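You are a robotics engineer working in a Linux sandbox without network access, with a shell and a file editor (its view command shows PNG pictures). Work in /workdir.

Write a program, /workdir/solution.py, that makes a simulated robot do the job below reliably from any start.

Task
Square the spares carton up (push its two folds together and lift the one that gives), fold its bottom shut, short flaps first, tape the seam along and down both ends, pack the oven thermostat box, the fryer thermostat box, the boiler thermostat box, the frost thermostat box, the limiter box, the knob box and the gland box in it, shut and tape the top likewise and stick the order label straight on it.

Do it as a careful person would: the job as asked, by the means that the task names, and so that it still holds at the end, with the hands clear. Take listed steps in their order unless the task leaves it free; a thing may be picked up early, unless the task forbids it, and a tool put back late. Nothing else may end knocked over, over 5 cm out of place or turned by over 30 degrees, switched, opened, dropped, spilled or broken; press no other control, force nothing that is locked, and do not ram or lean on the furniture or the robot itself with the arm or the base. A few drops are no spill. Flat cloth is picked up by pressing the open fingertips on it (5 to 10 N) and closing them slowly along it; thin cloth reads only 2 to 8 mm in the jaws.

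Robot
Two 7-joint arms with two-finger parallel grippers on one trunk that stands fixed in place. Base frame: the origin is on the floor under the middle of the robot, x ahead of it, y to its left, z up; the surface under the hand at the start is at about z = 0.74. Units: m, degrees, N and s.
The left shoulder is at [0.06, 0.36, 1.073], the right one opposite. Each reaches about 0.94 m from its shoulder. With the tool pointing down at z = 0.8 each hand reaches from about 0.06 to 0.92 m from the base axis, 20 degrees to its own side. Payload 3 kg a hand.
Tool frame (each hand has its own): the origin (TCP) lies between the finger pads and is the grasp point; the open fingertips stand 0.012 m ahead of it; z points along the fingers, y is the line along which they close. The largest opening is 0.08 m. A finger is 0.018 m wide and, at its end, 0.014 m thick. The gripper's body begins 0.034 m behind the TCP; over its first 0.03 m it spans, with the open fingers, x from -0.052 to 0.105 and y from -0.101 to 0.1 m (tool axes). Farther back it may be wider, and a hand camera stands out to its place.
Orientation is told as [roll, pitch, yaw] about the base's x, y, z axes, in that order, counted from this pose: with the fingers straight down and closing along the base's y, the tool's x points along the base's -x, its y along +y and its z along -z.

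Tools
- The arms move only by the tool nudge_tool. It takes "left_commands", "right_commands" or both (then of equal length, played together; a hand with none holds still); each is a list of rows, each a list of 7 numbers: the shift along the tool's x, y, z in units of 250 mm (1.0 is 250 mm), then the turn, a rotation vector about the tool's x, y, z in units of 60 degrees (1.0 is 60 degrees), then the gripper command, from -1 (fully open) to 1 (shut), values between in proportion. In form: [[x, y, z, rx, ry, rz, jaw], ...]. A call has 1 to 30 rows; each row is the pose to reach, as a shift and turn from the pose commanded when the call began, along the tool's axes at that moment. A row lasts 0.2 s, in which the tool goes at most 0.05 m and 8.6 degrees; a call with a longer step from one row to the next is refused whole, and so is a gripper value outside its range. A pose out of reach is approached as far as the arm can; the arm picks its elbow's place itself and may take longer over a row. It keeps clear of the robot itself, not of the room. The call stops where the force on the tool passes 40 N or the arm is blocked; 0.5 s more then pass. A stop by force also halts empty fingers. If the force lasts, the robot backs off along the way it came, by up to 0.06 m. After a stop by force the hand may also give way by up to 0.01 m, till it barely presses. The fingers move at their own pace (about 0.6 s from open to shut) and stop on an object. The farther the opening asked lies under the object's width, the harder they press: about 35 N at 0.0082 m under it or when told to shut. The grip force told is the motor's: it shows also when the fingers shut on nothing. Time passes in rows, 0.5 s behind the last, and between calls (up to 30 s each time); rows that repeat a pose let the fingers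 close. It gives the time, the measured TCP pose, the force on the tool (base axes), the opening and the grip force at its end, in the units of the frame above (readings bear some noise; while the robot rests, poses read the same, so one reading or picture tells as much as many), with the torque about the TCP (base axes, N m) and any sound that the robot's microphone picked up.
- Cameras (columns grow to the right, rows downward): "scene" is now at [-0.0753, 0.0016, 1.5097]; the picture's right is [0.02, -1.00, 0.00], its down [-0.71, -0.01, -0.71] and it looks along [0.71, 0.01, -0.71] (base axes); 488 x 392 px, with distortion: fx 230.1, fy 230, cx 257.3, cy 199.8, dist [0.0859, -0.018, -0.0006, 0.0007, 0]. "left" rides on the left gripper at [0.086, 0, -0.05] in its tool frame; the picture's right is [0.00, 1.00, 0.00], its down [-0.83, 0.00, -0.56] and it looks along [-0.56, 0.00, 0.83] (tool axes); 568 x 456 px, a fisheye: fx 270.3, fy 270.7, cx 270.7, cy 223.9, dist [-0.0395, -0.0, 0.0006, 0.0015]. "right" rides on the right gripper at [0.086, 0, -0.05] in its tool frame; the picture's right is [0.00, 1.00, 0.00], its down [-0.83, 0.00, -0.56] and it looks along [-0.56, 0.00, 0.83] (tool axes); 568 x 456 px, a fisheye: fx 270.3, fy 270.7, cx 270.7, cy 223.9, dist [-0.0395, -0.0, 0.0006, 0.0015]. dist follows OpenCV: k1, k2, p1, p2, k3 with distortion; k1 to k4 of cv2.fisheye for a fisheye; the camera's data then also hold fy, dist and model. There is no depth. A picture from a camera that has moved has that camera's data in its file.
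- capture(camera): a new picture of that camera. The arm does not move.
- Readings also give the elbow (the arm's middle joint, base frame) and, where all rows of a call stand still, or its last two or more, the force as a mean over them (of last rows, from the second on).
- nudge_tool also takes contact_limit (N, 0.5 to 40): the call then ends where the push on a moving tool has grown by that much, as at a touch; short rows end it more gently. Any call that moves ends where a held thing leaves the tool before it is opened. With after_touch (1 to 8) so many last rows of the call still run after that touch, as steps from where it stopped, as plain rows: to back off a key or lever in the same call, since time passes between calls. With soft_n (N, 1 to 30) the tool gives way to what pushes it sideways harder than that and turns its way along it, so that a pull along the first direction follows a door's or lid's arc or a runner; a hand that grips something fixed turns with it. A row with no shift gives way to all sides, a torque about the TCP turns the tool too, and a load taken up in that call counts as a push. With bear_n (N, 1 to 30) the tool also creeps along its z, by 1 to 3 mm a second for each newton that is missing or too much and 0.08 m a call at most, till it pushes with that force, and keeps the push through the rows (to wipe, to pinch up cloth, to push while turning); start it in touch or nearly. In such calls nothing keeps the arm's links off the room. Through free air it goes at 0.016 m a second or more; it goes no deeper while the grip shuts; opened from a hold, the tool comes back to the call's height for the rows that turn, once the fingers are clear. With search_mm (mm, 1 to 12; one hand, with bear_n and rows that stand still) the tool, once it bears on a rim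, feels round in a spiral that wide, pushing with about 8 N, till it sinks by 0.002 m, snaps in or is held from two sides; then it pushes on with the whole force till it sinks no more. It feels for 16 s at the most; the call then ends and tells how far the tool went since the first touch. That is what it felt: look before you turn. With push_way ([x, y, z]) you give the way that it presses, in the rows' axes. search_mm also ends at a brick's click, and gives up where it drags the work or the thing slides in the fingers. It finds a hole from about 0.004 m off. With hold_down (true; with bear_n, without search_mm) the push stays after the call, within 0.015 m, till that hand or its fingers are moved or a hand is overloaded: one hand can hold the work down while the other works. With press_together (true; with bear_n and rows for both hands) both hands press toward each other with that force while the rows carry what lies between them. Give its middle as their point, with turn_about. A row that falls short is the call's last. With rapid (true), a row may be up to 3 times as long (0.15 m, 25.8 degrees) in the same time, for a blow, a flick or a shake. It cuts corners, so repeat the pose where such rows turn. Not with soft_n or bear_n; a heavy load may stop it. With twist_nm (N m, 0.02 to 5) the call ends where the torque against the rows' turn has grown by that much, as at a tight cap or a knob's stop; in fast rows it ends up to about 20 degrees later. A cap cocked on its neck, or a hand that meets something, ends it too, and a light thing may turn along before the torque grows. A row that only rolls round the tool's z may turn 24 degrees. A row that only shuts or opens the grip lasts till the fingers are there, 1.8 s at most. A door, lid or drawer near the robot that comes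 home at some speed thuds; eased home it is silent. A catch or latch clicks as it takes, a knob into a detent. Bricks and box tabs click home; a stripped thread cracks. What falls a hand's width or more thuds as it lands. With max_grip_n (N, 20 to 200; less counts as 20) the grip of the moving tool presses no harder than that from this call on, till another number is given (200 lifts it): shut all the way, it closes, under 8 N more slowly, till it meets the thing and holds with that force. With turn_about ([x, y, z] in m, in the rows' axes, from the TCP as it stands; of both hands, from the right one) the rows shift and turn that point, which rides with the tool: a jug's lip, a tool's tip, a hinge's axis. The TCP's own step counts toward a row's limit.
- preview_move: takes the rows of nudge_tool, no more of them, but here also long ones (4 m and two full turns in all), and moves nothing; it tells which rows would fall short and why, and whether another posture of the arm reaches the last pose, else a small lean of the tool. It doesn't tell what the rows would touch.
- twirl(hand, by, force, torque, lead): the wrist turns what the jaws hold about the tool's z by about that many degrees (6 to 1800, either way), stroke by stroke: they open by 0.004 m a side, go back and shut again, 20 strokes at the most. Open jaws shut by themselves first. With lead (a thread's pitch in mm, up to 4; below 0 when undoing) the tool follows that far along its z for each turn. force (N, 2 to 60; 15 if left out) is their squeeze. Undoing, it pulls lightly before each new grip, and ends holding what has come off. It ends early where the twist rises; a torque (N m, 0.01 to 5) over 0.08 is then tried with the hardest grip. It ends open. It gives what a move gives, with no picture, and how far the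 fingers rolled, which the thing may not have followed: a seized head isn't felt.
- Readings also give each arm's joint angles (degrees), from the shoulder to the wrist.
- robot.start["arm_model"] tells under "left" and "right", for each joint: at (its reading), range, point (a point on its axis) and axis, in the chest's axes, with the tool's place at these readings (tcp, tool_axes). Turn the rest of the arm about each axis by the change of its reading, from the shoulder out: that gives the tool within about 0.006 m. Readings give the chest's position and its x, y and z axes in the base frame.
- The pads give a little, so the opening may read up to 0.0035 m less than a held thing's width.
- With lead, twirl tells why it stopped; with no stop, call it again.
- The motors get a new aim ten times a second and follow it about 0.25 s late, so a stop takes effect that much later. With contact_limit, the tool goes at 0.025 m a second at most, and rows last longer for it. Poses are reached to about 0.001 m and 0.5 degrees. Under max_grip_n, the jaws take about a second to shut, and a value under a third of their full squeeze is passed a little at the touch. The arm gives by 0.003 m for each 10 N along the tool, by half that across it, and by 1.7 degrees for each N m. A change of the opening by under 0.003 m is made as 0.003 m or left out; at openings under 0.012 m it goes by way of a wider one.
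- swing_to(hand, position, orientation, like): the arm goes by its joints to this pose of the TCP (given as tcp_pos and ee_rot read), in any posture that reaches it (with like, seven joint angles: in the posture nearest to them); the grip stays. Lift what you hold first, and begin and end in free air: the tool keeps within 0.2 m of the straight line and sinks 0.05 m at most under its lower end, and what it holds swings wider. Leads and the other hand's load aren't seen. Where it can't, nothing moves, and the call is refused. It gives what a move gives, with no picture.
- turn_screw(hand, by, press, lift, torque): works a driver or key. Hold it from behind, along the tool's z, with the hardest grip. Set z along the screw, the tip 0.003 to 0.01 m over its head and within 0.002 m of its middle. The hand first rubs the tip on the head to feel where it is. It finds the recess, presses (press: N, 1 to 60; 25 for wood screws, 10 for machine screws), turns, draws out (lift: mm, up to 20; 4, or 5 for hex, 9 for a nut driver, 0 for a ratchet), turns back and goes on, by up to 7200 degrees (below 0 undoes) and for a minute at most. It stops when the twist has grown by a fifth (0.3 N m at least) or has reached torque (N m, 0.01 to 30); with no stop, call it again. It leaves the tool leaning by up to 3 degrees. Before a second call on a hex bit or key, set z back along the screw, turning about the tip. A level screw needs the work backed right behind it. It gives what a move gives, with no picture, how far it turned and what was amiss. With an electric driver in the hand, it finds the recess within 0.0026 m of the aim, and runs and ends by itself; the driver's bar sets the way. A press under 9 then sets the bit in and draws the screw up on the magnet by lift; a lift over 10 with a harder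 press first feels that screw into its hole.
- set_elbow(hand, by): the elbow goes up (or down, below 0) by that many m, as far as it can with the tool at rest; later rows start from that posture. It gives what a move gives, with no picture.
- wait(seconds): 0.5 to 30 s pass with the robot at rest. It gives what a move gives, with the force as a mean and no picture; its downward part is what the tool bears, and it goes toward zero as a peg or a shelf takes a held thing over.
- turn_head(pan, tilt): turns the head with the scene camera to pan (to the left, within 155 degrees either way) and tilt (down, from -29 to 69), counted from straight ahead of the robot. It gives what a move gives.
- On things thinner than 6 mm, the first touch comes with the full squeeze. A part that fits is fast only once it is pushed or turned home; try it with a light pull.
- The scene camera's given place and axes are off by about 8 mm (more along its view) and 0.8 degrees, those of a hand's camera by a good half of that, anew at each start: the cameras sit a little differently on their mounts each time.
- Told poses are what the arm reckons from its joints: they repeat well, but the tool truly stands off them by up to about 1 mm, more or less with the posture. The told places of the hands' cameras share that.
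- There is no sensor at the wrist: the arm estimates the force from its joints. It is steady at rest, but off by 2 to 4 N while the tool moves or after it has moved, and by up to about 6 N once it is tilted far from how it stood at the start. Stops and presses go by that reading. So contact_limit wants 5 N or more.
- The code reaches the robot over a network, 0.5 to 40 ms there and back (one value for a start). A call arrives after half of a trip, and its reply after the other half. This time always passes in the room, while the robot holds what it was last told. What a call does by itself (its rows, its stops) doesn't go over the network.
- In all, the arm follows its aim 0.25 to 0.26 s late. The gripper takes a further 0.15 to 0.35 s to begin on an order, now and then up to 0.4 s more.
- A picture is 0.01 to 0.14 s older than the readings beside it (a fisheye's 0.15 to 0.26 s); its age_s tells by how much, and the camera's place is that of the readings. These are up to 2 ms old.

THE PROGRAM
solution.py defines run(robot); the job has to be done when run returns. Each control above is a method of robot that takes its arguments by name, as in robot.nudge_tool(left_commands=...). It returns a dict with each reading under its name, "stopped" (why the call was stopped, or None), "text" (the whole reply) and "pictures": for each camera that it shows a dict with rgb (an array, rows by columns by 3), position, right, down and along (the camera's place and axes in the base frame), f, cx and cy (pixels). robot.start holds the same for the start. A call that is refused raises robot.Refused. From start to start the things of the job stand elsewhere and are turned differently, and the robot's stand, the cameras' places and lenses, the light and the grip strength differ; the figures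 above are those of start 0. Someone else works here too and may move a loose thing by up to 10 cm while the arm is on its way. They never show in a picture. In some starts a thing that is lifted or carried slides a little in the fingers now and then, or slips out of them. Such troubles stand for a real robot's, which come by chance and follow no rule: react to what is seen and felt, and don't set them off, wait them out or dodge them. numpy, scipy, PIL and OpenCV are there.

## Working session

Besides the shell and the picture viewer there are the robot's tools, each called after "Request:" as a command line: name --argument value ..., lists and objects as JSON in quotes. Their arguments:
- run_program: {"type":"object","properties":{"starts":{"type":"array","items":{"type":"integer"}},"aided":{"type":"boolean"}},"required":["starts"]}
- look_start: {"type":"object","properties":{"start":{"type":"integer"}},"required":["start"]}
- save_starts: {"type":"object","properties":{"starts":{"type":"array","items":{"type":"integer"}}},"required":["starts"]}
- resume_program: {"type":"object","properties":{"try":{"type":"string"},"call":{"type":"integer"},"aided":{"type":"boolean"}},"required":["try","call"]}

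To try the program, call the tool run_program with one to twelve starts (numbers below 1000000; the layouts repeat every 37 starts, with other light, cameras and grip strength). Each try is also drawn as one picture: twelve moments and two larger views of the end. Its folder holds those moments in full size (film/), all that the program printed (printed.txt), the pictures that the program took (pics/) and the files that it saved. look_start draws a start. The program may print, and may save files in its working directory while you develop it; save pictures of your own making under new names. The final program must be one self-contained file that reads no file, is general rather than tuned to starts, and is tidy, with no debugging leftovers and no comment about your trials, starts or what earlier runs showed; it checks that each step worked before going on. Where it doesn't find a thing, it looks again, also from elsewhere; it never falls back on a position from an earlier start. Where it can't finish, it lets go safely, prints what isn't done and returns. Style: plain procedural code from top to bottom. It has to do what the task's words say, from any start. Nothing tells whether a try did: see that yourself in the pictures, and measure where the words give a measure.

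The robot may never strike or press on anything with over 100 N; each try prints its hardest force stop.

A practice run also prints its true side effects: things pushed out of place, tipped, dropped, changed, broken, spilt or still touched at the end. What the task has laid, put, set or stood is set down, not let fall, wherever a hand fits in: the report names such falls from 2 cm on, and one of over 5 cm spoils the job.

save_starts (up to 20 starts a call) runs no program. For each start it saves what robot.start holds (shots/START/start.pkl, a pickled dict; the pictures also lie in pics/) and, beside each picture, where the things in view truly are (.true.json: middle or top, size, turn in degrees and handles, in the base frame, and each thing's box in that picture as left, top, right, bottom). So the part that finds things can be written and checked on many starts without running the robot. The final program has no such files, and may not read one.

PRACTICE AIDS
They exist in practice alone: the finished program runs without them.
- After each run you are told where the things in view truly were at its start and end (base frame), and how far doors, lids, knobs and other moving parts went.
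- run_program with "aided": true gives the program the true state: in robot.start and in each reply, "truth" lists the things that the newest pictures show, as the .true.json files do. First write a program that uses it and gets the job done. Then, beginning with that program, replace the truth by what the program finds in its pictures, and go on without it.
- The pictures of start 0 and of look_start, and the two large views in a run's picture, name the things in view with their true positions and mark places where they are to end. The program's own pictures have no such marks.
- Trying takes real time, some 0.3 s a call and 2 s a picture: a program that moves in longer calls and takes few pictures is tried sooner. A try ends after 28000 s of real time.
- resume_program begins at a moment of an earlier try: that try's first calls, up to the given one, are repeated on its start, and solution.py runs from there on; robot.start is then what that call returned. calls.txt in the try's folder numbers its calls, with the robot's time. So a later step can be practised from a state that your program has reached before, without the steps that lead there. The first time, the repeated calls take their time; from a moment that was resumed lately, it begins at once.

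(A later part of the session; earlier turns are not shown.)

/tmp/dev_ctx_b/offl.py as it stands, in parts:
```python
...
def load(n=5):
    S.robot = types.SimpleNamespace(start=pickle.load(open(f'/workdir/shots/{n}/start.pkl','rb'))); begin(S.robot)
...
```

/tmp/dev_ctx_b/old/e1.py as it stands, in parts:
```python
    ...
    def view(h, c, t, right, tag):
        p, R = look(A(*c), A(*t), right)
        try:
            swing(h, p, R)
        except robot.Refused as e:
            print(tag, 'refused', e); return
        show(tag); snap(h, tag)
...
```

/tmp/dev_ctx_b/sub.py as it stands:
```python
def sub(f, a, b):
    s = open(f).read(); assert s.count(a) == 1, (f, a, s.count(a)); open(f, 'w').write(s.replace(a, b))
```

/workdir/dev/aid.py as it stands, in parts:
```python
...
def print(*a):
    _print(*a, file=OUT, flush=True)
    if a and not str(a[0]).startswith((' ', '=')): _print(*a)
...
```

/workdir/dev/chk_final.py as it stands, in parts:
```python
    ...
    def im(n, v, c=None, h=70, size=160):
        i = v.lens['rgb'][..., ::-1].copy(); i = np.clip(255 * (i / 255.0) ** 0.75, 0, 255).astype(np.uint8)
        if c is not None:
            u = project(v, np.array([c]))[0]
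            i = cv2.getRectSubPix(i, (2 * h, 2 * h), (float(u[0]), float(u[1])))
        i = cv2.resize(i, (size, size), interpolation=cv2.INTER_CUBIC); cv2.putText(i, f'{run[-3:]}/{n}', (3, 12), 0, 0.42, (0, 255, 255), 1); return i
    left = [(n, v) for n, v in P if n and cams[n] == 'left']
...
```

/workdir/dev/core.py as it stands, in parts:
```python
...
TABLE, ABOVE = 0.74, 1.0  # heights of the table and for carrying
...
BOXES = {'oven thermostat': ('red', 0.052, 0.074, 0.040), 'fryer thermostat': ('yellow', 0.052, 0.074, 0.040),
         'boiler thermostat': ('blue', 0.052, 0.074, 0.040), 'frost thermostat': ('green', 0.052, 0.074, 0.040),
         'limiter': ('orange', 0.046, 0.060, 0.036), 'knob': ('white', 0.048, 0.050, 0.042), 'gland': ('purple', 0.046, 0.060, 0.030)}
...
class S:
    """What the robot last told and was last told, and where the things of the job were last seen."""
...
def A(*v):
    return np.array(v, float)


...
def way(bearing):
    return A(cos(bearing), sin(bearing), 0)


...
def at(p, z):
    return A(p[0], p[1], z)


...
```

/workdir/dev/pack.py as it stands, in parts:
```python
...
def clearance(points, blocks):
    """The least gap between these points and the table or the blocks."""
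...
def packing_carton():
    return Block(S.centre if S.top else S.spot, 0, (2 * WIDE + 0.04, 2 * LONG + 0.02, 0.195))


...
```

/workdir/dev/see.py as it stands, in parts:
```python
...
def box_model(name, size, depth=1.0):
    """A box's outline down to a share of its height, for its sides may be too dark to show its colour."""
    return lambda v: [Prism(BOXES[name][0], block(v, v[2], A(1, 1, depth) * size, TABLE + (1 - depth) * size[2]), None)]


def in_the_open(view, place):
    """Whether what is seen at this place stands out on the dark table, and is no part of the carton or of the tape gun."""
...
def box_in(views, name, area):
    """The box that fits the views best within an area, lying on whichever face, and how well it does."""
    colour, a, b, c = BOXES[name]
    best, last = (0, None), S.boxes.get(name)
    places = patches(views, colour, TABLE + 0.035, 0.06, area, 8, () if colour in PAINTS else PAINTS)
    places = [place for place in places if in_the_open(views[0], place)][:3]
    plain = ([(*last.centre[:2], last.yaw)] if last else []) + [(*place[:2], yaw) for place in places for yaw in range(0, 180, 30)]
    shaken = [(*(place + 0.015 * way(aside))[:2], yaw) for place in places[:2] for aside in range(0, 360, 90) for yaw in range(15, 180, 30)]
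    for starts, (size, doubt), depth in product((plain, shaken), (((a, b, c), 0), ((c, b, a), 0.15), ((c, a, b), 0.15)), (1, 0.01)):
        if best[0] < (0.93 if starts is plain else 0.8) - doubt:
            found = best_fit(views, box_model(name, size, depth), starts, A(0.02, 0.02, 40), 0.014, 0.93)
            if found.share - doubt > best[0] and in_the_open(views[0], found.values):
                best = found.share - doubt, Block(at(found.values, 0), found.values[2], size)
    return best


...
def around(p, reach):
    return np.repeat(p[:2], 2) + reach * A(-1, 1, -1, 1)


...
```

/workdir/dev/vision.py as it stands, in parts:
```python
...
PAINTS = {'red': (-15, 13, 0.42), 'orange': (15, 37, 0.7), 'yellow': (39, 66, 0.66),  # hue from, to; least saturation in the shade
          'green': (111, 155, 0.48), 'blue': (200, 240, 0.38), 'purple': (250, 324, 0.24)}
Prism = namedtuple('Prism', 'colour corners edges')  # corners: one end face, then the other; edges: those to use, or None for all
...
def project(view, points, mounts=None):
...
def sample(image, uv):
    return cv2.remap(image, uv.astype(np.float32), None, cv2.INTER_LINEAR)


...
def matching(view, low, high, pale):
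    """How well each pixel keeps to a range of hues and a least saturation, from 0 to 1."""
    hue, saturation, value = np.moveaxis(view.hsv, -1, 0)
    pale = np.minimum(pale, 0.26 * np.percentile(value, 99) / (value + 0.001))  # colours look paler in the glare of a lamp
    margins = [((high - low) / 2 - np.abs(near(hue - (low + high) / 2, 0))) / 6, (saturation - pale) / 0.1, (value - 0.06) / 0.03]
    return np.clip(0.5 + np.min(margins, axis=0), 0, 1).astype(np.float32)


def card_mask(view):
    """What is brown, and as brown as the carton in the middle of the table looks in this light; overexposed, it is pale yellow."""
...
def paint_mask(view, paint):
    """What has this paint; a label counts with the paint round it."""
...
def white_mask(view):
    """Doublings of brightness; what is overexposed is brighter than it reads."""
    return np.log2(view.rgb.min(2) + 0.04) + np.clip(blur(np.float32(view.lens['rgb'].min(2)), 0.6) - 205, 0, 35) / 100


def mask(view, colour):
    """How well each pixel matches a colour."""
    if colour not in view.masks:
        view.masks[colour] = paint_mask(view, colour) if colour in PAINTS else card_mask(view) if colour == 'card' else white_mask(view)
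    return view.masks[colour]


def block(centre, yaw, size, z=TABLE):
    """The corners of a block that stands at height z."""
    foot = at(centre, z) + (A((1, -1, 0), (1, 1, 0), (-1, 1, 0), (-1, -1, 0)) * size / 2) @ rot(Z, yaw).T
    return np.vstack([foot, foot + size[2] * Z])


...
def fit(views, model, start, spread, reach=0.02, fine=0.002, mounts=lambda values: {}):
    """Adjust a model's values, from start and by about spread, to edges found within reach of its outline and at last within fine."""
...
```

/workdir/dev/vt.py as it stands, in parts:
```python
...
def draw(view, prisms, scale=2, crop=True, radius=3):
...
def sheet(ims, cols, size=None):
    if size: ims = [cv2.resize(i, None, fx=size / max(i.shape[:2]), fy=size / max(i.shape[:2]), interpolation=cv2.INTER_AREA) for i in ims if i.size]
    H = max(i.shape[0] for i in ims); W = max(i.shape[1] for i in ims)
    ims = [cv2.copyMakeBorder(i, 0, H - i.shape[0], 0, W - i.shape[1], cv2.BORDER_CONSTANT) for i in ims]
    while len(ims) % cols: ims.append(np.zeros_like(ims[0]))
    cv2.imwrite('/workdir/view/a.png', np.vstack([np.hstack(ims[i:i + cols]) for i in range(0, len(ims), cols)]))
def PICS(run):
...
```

View /workdir/view/a.png

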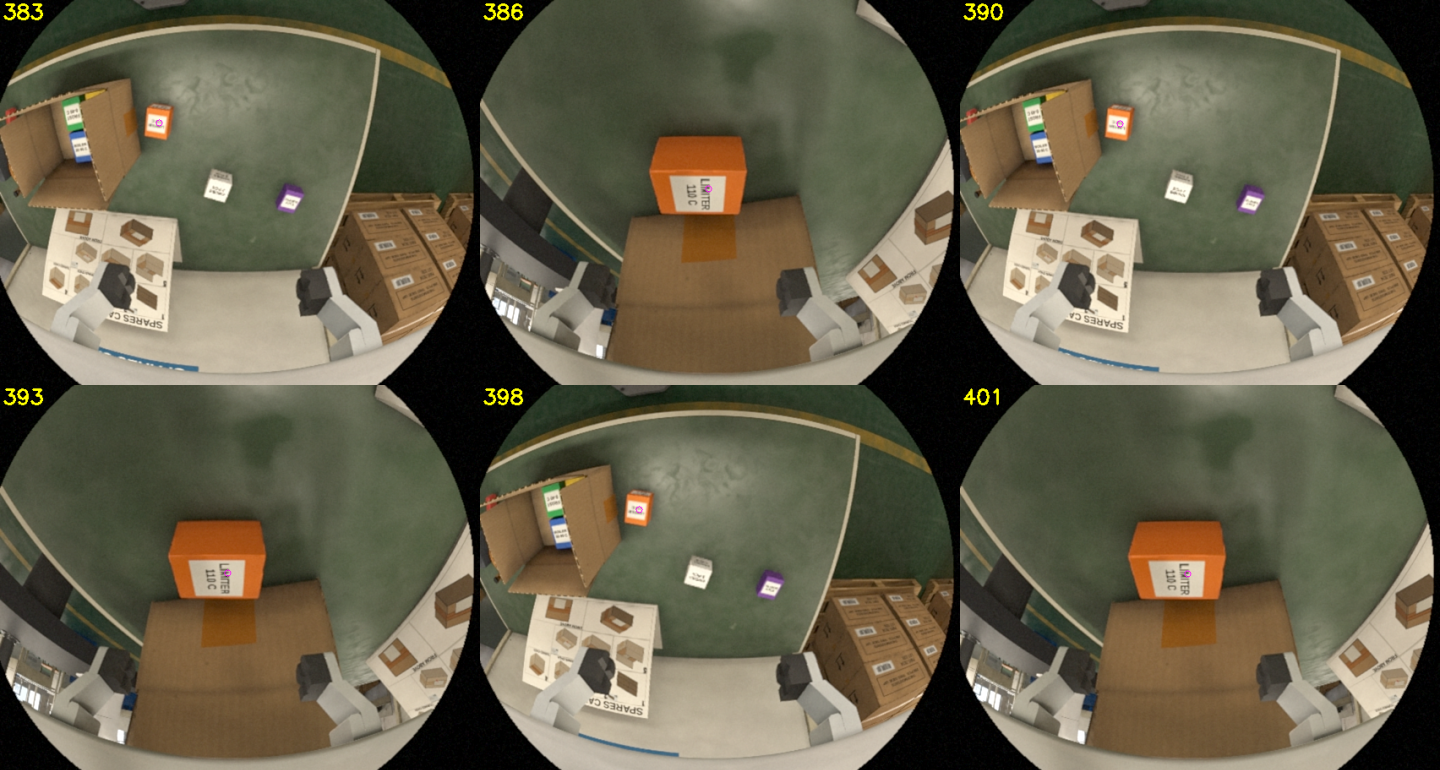

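```bash
cd /workdir/dev; cat mkstate.py; cat vision.py
```

```text
import os, sys
exec(open('/workdir/dev/vt.py').read())
run = sys.argv[1]; S.mounts = {}; S.gains = {}
P = PICS(run); cams = {int(f[:3]): f[4:-4] for f in os.listdir(f'/workdir/runs/{run}/pics') if f.endswith('.png') and f[:3].isdigit()}
P = [(n, v) for n, v in P if n]
flat = flat_carton_in([P[0][1]]); views = [v for n, v in P[1:10]]; print([n for n, v in P[:10]])
views = balance_colours(views, flat); S.flat = adjust_cameras(views, flat); S.corner = table_corner(views)
S.gun, S.label = gun_in(views[-1:]), label_in(views[-1:]); S.spot = A(0.635, max(-0.01, S.gun[0][1] + 0.31), 0)
st = dict(gains=S.gains, mounts=S.mounts, corner=S.corner, flat=S.flat, spot=S.spot, centre=A(0.63, 0.138, 0), yaw=0, top=TOP_UP, gun=S.gun, label=S.label, boxes={}, piles=[0.04] * 4, home=S.gun, armed=False)
print(st); pickle.dump([{'state': st}], open(f'/workdir/runs/{run}/log.pkl', 'wb'))


# ---------------------------------------------------------------- seeing

PAINTS = {'red': (-15, 13, 0.42), 'orange': (15, 37, 0.7), 'yellow': (39, 66, 0.66),  # hue from, to; least saturation in the shade
          'green': (111, 155, 0.48), 'blue': (200, 240, 0.38), 'purple': (250, 324, 0.24)}
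Prism = namedtuple('Prism', 'colour corners edges')  # corners: one end face, then the other; edges: those to use, or None for all
Fit = namedtuple('Fit', 'values share')  # share: how much of the outline was seen where it should be


def blur(image, sigma):
    return cv2.GaussianBlur(image, (0, 0), sigma)


def view_of(camera, picture):
    rgb = blur(np.float32(picture['rgb'] * S.gains.get(camera, 1) / 255), 0.6)
    return SimpleNamespace(camera=camera, lens=picture, rgb=rgb, hsv=cv2.cvtColor(rgb, cv2.COLOR_RGB2HSV), masks={})


def look(*cameras):
    replies = [S.robot.capture(camera=camera) for camera in cameras]
    for camera, reply in zip(cameras, replies): record(camera, reply)  #DEV
    return [view_of(camera, reply['pictures'][camera]) for camera, reply in zip(cameras, replies)]


def look_down(hand, p, yaw=0, height=1.14):
    """The view of an upright hand from above p."""
    over(hand, p, upright(yaw), 0.08, height=height)
    grip(hand, 0.08, 1)
    return look(hand)


def placed(view, mounts=None):
    """The camera's place and axes, corrected for how it sits on its mount."""
    mount = (mounts or S.mounts).get(view.camera, np.zeros(6))
    axes = np.column_stack([view.lens[key] for key in ('right', 'down', 'along')])
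    return view.lens['position'] + axes @ mount[:3], axes @ cv2.Rodrigues(mount[3:])[0]


def project(view, points, mounts=None):
    (eye, axes), lens = placed(view, mounts), view.lens
    q, k = (points - eye) @ axes, lens['dist']
    if lens['model'] == 'fisheye':
        off = np.hypot(q[..., 0], q[..., 1]) + 1e-9
        t = np.arctan2(off, q[..., 2])
        xy = q[..., :2] * (t * np.polyval([*k[3::-1], 1], t * t) / off)[..., None]
    else:
        a, b = np.moveaxis(np.clip(q[..., :2] / np.maximum(q[..., 2:], 1e-3), -1.4, 1.4), -1, 0)
        r = a * a + b * b
        s = np.polyval([k[4], k[1], k[0], 1], r)
        xy = np.stack([a * s + 2 * k[2] * a * b + k[3] * (r + 2 * a * a), b * s + 2 * k[3] * a * b + k[2] * (r + 2 * b * b)], -1)
    return xy * A(lens['f'], lens['fy']) + A(lens['cx'], lens['cy'])


def in_sight(view, uv):
    """Which pixels lie in the picture and, for a hand's camera, within its round and clear of the palm."""
    rows, columns = view.rgb.shape[:2]
    inside = (uv > 3).all(-1) & (uv < (columns - 4, rows - 4)).all(-1)
    if view.camera == 'scene':
        return inside
    return inside & (np.linalg.norm(uv - (view.lens['cx'], view.lens['cy']), axis=-1) < 0.99 * view.lens['f']) & (uv[..., 1] < 0.82 * rows)


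def sample(image, uv):
    return cv2.remap(image, uv.astype(np.float32), None, cv2.INTER_LINEAR)


def grid(area, z, step):
    """Points at height z all over an area (x from, to, y from, to)."""
    x, y = np.meshgrid(np.arange(*area[:2], step), np.arange(*area[2:], step))
    return np.stack([x, y, np.full_like(x, z)], -1)


def matching(view, low, high, pale):
    """How well each pixel keeps to a range of hues and a least saturation, from 0 to 1."""
    hue, saturation, value = np.moveaxis(view.hsv, -1, 0)
    pale = np.minimum(pale, 0.26 * np.percentile(value, 99) / (value + 0.001))  # colours look paler in the glare of a lamp
    margins = [((high - low) / 2 - np.abs(near(hue - (low + high) / 2, 0))) / 6, (saturation - pale) / 0.1, (value - 0.06) / 0.03]
    return np.clip(0.5 + np.min(margins, axis=0), 0, 1).astype(np.float32)


def card_mask(view):
    """What is brown, and as brown as the carton in the middle of the table looks in this light; overexposed, it is pale yellow."""
    match, uv = matching(view, 10, 48, 0.33), project(view, grid((0.5, 0.8, -0.2, 0.2), TABLE + 0.02, 0.01))
    card = sample(view.hsv, uv)[in_sight(view, uv) & (sample(match, uv) > 0.5)]
    if len(card) > 10:
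        offset = view.hsv - np.median(card, axis=0) * np.float32((1, 0.72, 1))
        match = np.minimum(match, np.clip(0.5 + np.minimum((9 - offset[..., 0]) / 6, offset[..., 1] / 0.1), 0, 1))
    return np.maximum(match, matching(view, 25, 72, 0.18) * (view.lens['rgb'][..., 0] > 244) * (view.hsv[..., 1] < 0.6))


def paint_mask(view, paint):
    """What has this paint; a label counts with the paint round it."""
    match = matching(view, *PAINTS[paint])
    blobs = cv2.morphologyEx(np.uint8(match > 0.5), cv2.MORPH_CLOSE, np.ones((3, 3)))
    for hull in map(cv2.convexHull, cv2.findContours(blobs, cv2.RETR_LIST, cv2.CHAIN_APPROX_SIMPLE)[0]):
        if cv2.arcLength(hull, True) < 0.4 * view.lens['f'] / (view.lens['position'][2] - TABLE - 0.04):
            cv2.fillPoly(match, [hull], 1)
    return match


def white_mask(view):
    """Doublings of brightness; what is overexposed is brighter than it reads."""
    return np.log2(view.rgb.min(2) + 0.04) + np.clip(blur(np.float32(view.lens['rgb'].min(2)), 0.6) - 205, 0, 35) / 100


def mask(view, colour):
    """How well each pixel matches a colour."""
    if colour not in view.masks:
        view.masks[colour] = paint_mask(view, colour) if colour in PAINTS else card_mask(view) if colour == 'card' else white_mask(view)
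    return view.masks[colour]


def block(centre, yaw, size, z=TABLE):
    """The corners of a block that stands at height z."""
    foot = at(centre, z) + (A((1, -1, 0), (1, 1, 0), (-1, 1, 0), (-1, -1, 0)) * size / 2) @ rot(Z, yaw).T
    return np.vstack([foot, foot + size[2] * Z])


def outline(view, corners):
    """The edges of a prism that bound it in the picture, as pairs of corner numbers."""
    count, eye, middle = len(corners) // 2, placed(view)[0], corners.mean(0)
    ring, axis = np.arange(count), corners[count] - corners[0]
    normals = np.cross(corners[(ring + 1) % count] - corners[ring], axis)
    normals *= np.sign(((corners[ring] - middle) * normals).sum(1))[:, None]
    front = ((eye - corners[ring]) * normals).sum(1) > 0
    ends = (eye - corners[0]) @ axis < 0, (eye - corners[count]) @ axis > 0
    return ([(i + end * count, (i + 1) % count + end * count) for end in (0, 1) for i in ring if front[i] != ends[end]]
            + [(i, i + count) for i in ring if front[i] != front[i - 1]])


def edge_marks(view, prism, radius):
    """Points of a prism's outline (as weights of its corners), the outward normals, and where along them the picture has that edge."""
    uv, weights = project(view, prism.corners), []
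    for i, j in outline(view, prism.corners):
        if prism.edges is None or (i, j) in prism.edges:
            count = int(np.clip(np.linalg.norm(uv[i] - uv[j]) / 4, 1, 30))
            for t in 0.05 + 0.9 * (np.arange(count) + 0.5) / count:
                weights.append([(1 - s) * np.eye(len(uv))[i] + s * np.eye(len(uv))[j] for s in (t, t + 0.01)])
    weights = np.reshape(weights, (-1, 2, len(uv)))
    weights = weights[in_sight(view, project(view, weights[:, 0] @ prism.corners))]
    if not len(weights):
        return weights[:, 0], np.zeros((0, 2)), np.zeros(0), 0
    here, ahead = np.moveaxis(project(view, weights @ prism.corners), 1, 0)
    normals = (ahead - here)[:, ::-1] * (1, -1)
    inside = project(view, 0.99 * weights[:, 0] @ prism.corners + 0.01 * prism.corners.mean(0)) - here
    normals *= (-np.sign((normals * inside).sum(1)) / (np.linalg.norm(normals, axis=1) + 1e-9))[:, None]
    offsets = np.arange(-radius - 3, radius + 3.1, 0.5)
    line = here[:, None] + offsets[:, None] * normals[:, None]
    drop = correlate1d(sample(mask(view, prism.colour), line), [1, 1, 1, 1, 1, 0, 0, 0, -1, -1, -1, -1, -1], axis=1) / 5
    best = np.argmax(np.where(np.abs(offsets) <= radius, drop - 0.15 * np.abs(offsets) / radius, -1), axis=1)
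    steep = np.square(np.gradient(sample(view.rgb, line), axis=1)).sum(2) ** 2 * (np.abs(offsets - offsets[best][:, None]) <= 2) + 1e-20
    spots = (here * normals).sum(1) + steep @ offsets / steep.sum(1)
    found = drop[np.arange(len(best)), best] > 0.35
    return weights[found, 0], normals[found], spots[found], len(found)


def fit(views, model, start, spread, reach=0.02, fine=0.002, mounts=lambda values: {}):
    """Adjust a model's values, from start and by about spread, to edges found within reach of its outline and at last within fine."""
    values = np.array(start, float)
    scales = [view.lens['f'] / np.linalg.norm(model(values)[0].corners.mean(0) - view.lens['position']) for view in views]

    def misses(values):
        prisms = model(values)
        return np.concatenate([((project(view, weights @ prisms[k].corners, mounts(values)) * normals).sum(1) - spots) / radius
                               for view, k, radius, weights, normals, spots, _ in marks])

    for within in (reach, reach / 2, reach / 4, fine):
        S.mounts.update(mounts(values))
        radii = [max(3, round(within * scale)) for scale in scales]
        marks = [(view, k, radius, *edge_marks(view, prism, radius))
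                 for view, radius in zip(views, radii) for k, prism in enumerate(model(values))]
        for strict in (1.5, 3, 4):
            miss = misses(values)
            slopes = np.column_stack([misses(values + 1e-3 * step) - miss for step in np.diag(spread)]) / 1e-3
            trust = 9 / (1 + (strict * miss) ** 2)
            pull = slopes.T @ (trust * miss) + (values - start) / spread
            values = values - spread * np.linalg.solve(slopes.T * trust @ slopes + np.eye(len(values)), pull)
    S.mounts.update(mounts(values))
    return Fit(values, (np.abs(misses(values)) < 0.5).sum() / max(12, sum(mark[-1] for mark in marks)))


def best_fit(views, model, starts, spread, reach=0.02, enough=1, fine=0.002):
    """The best of the fits from several starts, or the first that is good enough."""
    best = Fit(None, -1)
    for start in starts:
        best = max(best, fit(views, model, start, spread, reach, fine), key=lambda found: found.share)
        if best.share > enough:
            break
    return best


def patches(views, colour, z, size, area, count=3, other=()):
    """The middles of the patches of about this size that stand out most in a colour, at height z in an area.
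    What has one of the other colours is left out."""
    points, match, found = grid(area, z, 0.004), 0, []
    for view in views:
        uv = project(view, points)
        seen = in_sight(view, uv).astype(np.float32)
        for paint in other:
            seen *= sample(mask(view, paint), uv) < 0.5
        shown = seen * sample(mask(view, colour), uv)
        inner, outer = (blur(shown, sigma) / (blur(seen, sigma) + 1e-6) for sigma in (size / 0.016, size / 0.006))
        match = match + (inner - outer) * blur(seen, size / 0.016)
    while len(found) < count and match.max() > 0.06:
        found.append(at(points.reshape(-1, 3)[match.argmax()], 0))
        match[np.linalg.norm(points - at(found[-1], z), axis=-1) < size] = 0
    return found
```

```bash
cd /workdir/dev; python3 mkstate.py 150_start465 >/dev/null; cat > t_465.py <<'E'
exec(open('/workdir/dev/vt.py').read())
st = pickle.load(open('/workdir/runs/150_start465/log.pkl', 'rb'))[0]['state']
for k, v in st.items(): setattr(S, k, v)
S.centre, S.yaw = A(0.635, 0.002, 0), 90
P = dict(PICS('150_start465'))
S.boxes = {}
share, box = box_in([P[383]], 'limiter', (0.44, 0.97, -0.2, 0.64)); print('above', share, box); S.boxes['limiter'] = box
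v = P[386]
print('close', box_in([v], 'limiter', around(box.centre, 0.13)))
print('open', in_the_open(v, box.centre))
p = at(box.centre, TABLE + 0.03)
rings = p + A(0.018, 0.06)[:, None, None] * np.array([way(angle) for angle in range(0, 360, 30)])
print(np.round(sample(v.hsv[..., 2], project(v, rings)), 2))
print('clear', clearance(np.linspace(p, v.lens['position'], 40), [packing_carton()]))
for depth in (1, 0.01):
    f = fit([v], box_model('limiter', box.size, depth), (*box.centre[:2], box.yaw), A(0.02, 0.02, 40), 0.014); print(depth, f, in_the_open(v, f.values))
m = mask(v, 'orange')
sheet([draw(v, box_model('limiter', box.size)((*box.centre[:2], box.yaw)), 1, False), cv2.cvtColor(np.uint8(255 * m), cv2.COLOR_GRAY2BGR)], 2)
E
python3 t_465.py
```

```text
above 1.0 Block(centre=array([0.641, 0.184, 0.   ]), yaw=np.float64(76.63032095071772), size=(0.046, 0.06, 0.036))
close (np.float64(0.41304347826086957), Block(centre=array([0.64 , 0.182, 0.   ]), yaw=np.float64(76.31548700713161), size=(0.046, 0.06, 0.036)))
open True
[[0.76 0.75 0.62 0.61 0.65 0.68 0.68 0.7  0.56 0.56 0.81 0.79]
 [0.19 0.19 0.24 0.18 0.18 0.22 0.21 0.22 0.32 0.32 0.28 0.23]]
clear 0.030000000000000027
1 Fit(values=array([ 0.64 ,  0.182, 76.315]), share=np.float64(0.41304347826086957)) True
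0.01 Fit(values=array([ 0.638,  0.191, 53.37 ]), share=np.float64(0.1728395061728395)) True
```

View /workdir/view/a.png

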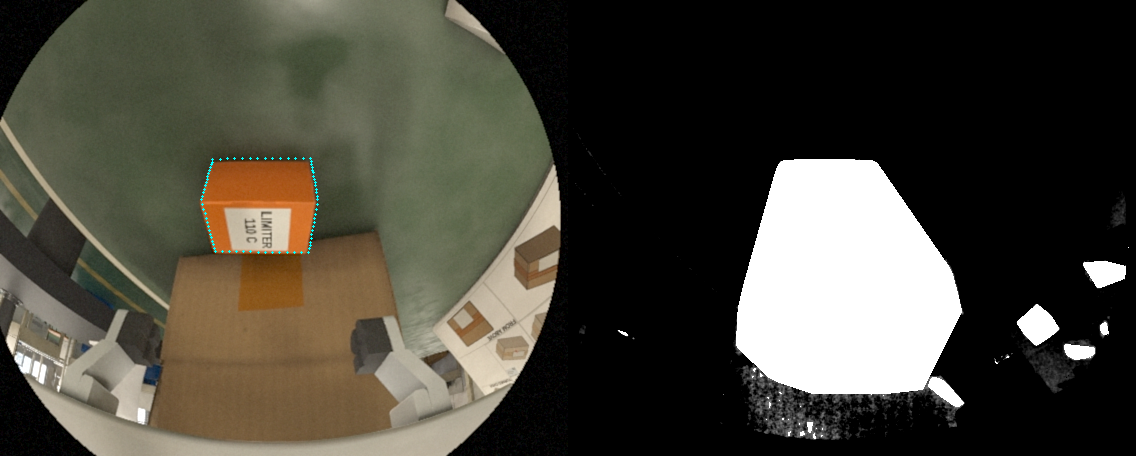

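```bash
cd /workdir/dev; cat >> t_465.py <<'E'
for name, (r, c) in dict(box_side=(180, 260), box_top=(225, 300), tape=(280, 270), wall=(300, 340), wall2=(330, 220), flap=(400, 260)).items(): print(name, np.round(v.hsv[r, c], 2))
for n in (386, 393, 401):
    v = P[n]; v.masks['orange'] = matching(v, *PAINTS['orange'])
    print(n, box_in([v], 'limiter', around(box.centre, 0.13)))
sheet([draw(v, box_model('limiter', box.size)((*box.centre[:2], box.yaw)), 1, False), cv2.cvtColor(np.uint8(255 * v.masks['orange']), cv2.COLOR_GRAY2BGR)], 2)
E
python3 t_465.py | tail -9; cat t_b3.py; grep -n "box_model\|box_in(" *.py | grep -v "^sol_\|^t_\|^aid"
```

```text
box_side [19.67  0.93  0.55]
box_top [20.57  0.89  0.77]
tape [27.82  0.89  0.37]
wall [30.2   0.59  0.39]
wall2 [30.65  0.62  0.41]
flap [30.17  0.6   0.31]
386 (np.float64(0.8152173913043478), Block(centre=array([0.64 , 0.182, 0.   ]), yaw=np.float64(76.48045011703779), size=(0.046, 0.06, 0.036)))
393 (np.float64(0.8260869565217391), Block(centre=array([0.64 , 0.182, 0.   ]), yaw=np.float64(76.34713305375193), size=(0.046, 0.06, 0.036)))
401 (np.float64(0.8279569892473119), Block(centre=array([0.64 , 0.182, 0.   ]), yaw=np.float64(76.34847646760149), size=(0.046, 0.06, 0.036)))
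exec(open('vt.py').read()); import sys
from multiprocessing import Pool
gain = float(sys.argv[1]); cv2.setNumThreads(1)
def one(f):
    run, L = f.split('/')[-2], pickle.load(open(f, 'rb')); out = []; R = []; n_fb = 0
    for i, e in enumerate(L):
        if e['tag'] not in ('pick', 'find_boxes') or 'state' not in e: continue
        e['pic']['rgb'] = np.clip(e['pic']['rgb'] * gain, 0, 255).astype(np.uint8)
        v = V(e); T = things(e); p, Rr = e['pose'][e['cam']]
        on = lambda n: n + ' box' in T and T[n + ' box']['centre'][2] < 0.764
        if e['tag'] == 'find_boxes':
            if L[i - 1]['tag'] == 'find_boxes' or n_fb > 1: continue
            n_fb += 1; names, area = [n for n in BOXES if on(n)], (0.44, 0.97, -0.14, 0.64)
        else:
            q = p + 0.09 * Rr[:, 2]; names = [n for n in BOXES if on(n) and np.linalg.norm(A(*T[n + ' box']['centre'])[:2] - q[:2]) < 0.04]; area = around(q, 0.13)
        for n in names:
            t0 = time.process_time(); sh, b = box_in([v], n, area); t = T[n + ' box']; d = np.linalg.norm(b.centre[:2] - t['centre'][:2]) if b else 1
            R.append((e['tag'] == 'pick', sh, d, time.process_time() - t0, list(BOXES).index(n)))
            if sh < 0.7 or d > 0.008: out.append(f"{e['tag'][0]}{i}:{n[:3]} {sh:.2f}/{1000 * d:.0f}")
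    return run[4:], out, R
fs = [f for pat in sys.argv[2:] for f in sorted(glob.glob(f'/workdir/runs/{pat}/log.pkl'))]; RR = []
with Pool(2) as P:
    for run, out, R in P.imap(one, fs):
        RR += R
        if out: print(run, *out, flush=True)
RR = np.array(RR)
for k in (0, 1):
    r = RR[RR[:, 0] == k]; print('fp'[k], len(r), 'share', np.percentile(r[:, 1], [2, 10, 50]), 'err', 1000 * np.percentile(r[:, 2], [50, 90, 98]), 'time', r[:, 3].mean().round(2))
pack.py:121:    share, seen = box_in(look(hand), name, around(box.centre, 0.13))
see.py:128:def box_model(name, size, depth=1.0):
see.py:142:def box_in(views, name, area):
see.py:152:            found = best_fit(views, box_model(name, size, depth), starts, A(0.02, 0.02, 40), 0.014, 0.93)
see.py:165:            best[name] = max(best[name], box_in(views, name, (0.44, 0.97, -0.2, 0.64)), key=lambda found: found[0])
```

View /workdir/view/a.png

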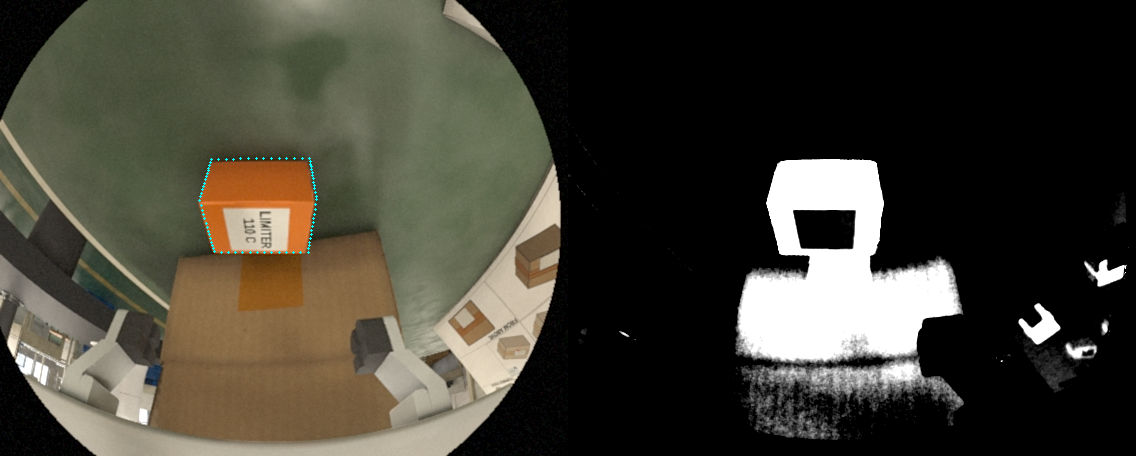

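```bash
cd /workdir/dev; mkdir -p old/150 && cp core.py vision.py see.py job.py pack.py gun.py label.py steps.py old/150/; grep -no "mask([a-z\[\]0]*, [^)]*)\|Prism('[a-z]*'" vision.py see.py job.py pack.py gun.py label.py steps.py | awk -F: '{print $3}' | sort | uniq -c; ls /workdir/runs/*/log.pkl | awk -F/ '{print substr($4,1,3)}' | uniq -c | tail -12; (time python3 t_b3.py 1 '134_*') > /tmp/before.txt 2>&1; cat /tmp/before.txt
python3 - <<'E'
from sub import sub
sub('vision.py', '''    """How well each pixel matches a colour."""
    if colour not in view.masks:
        view.masks[colour] = paint_mask(view, colour) if colour in PAINTS else card_mask(view) if colour == 'card' else white_mask(view)
''', '''    """How well each pixel matches a colour, which is given by its name or as a range."""
    if colour not in view.masks:
        named = {'card': card_mask, 'white': white_mask}.get(colour)
        view.masks[colour] = named(view) if named else paint_mask(view, colour) if colour in PAINTS else matching(view, *colour)
''')
sub('see.py', '''def box_model(name, size, depth=1.0):''', '''def box_model(size, colour, depth):''')
sub('see.py', '''Prism(BOXES[name][0], block(v, v[2], A(1, 1, depth)''', '''Prism(colour, block(v, v[2], A(1, 1, depth)''')
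sub('see.py', '''    for starts, (size, doubt), depth in product((plain, shaken), (((a, b, c), 0), ((c, b, a), 0.15), ((c, a, b), 0.15)), (1, 0.01)):
''', '''    looks = [(colour, 1), (colour, 0.01)] + [(PAINTS['orange'], 1)] * (colour == 'orange')  # filled in, orange runs into the carton's brown
    for starts, (size, doubt), seen_as in product((plain, shaken), (((a, b, c), 0), ((c, b, a), 0.15), ((c, a, b), 0.15)), looks):
''')
sub('see.py', 'box_model(name, size, depth), starts', 'box_model(size, *seen_as), starts')
E
sed -i "s/box_model('limiter', box.size, depth)/box_model(box.size, 'orange', depth)/; s/box_model('limiter', box.size)/box_model(box.size, 'orange', 1)/" t_465.py; python3 t_465.py | head -3;  (time python3 t_b3.py 1 '134_*') > /tmp/after.txt 2>&1; cat /tmp/after.txt
```

```text
      5 Prism('card'
      4 Prism('red'
      1 Prism('white'
     12 139
      1 140
     12 141
     12 142
      1 143
      1 144
      1 145
      1 146
      1 147
      1 148
      1 149
      1 150
start338 f11:lim 0.91/31
start403 p14:fry 0.68/9
f 140 share [0.807 0.891 1.   ] err [1.576 3.516 4.47 ] time 0.07
p 97 share [0.759 0.789 0.966] err [1.259 2.442 2.969] time 0.22

real	0m21.295s
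user	0m32.662s
sys	0m0.930s
above 1.0 Block(centre=array([0.641, 0.184, 0.   ]), yaw=np.float64(76.63032095071772), size=(0.046, 0.06, 0.036))
close (np.float64(0.8152173913043478), Block(centre=array([0.64 , 0.182, 0.   ]), yaw=np.float64(76.48045011703779), size=(0.046, 0.06, 0.036)))
open True
start338 f11:lim 0.91/31
start403 p14:fry 0.68/9
f 140 share [0.807 0.891 1.   ] err [1.576 3.516 4.47 ] time 0.08
p 97 share [0.759 0.789 0.966] err [1.259 2.442 2.969] time 0.23

real	0m20.699s
user	0m34.434s
sys	0m0.498s
```

```bash
cd /workdir/dev; R=$(for s in 464 466 467 468 469 470 471 472 473 474 475; do echo 150_start$s; done); python3 chk_final.py tails $R; cp /workdir/view/a.png /workdir/view/tails150.png; python3 chk_final.py inside $R; cp /workdir/view/a.png /workdir/view/inside150.png; cat > chk_top.py <<'E'
import sys, os
exec(open('/workdir/dev/vt.py').read())
ims = []
for run in sys.argv[1:]:
    n, v = [(n, v) for n, v in PICS(run) if v.camera == 'left'][-1]
    i = v.lens['rgb'][..., ::-1].copy(); i = np.clip(255 * (i / 255.0) ** 0.8, 0, 255).astype(np.uint8)[20:330, 90:460].copy()
    cv2.putText(i, f'{run[-3:]}/{n}', (3, 14), 0, 0.5, (0, 255, 255), 1); ims.append(i)
sheet(ims, 4, 330)
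E
python3 chk_top.py $R; cp /workdir/view/a.png /workdir/view/top150.png
```

```text
150_start464 [240, 514] [245, 518]
150_start466 [219, 530] [223, 534]
150_start467 [253, 559] [257, 563]
150_start468 [271, 575] [275, 579]
150_start469 [248, 523] [252, 527]
150_start470 [235, 509] [239, 513]
150_start471 [217, 494] [222, 498]
150_start472 [241, 512] [246, 516]
150_start473 [275, 579] [279, 583]
150_start474 [240, 520] [244, 524]
150_start475 [211, 490] [215, 494]
```

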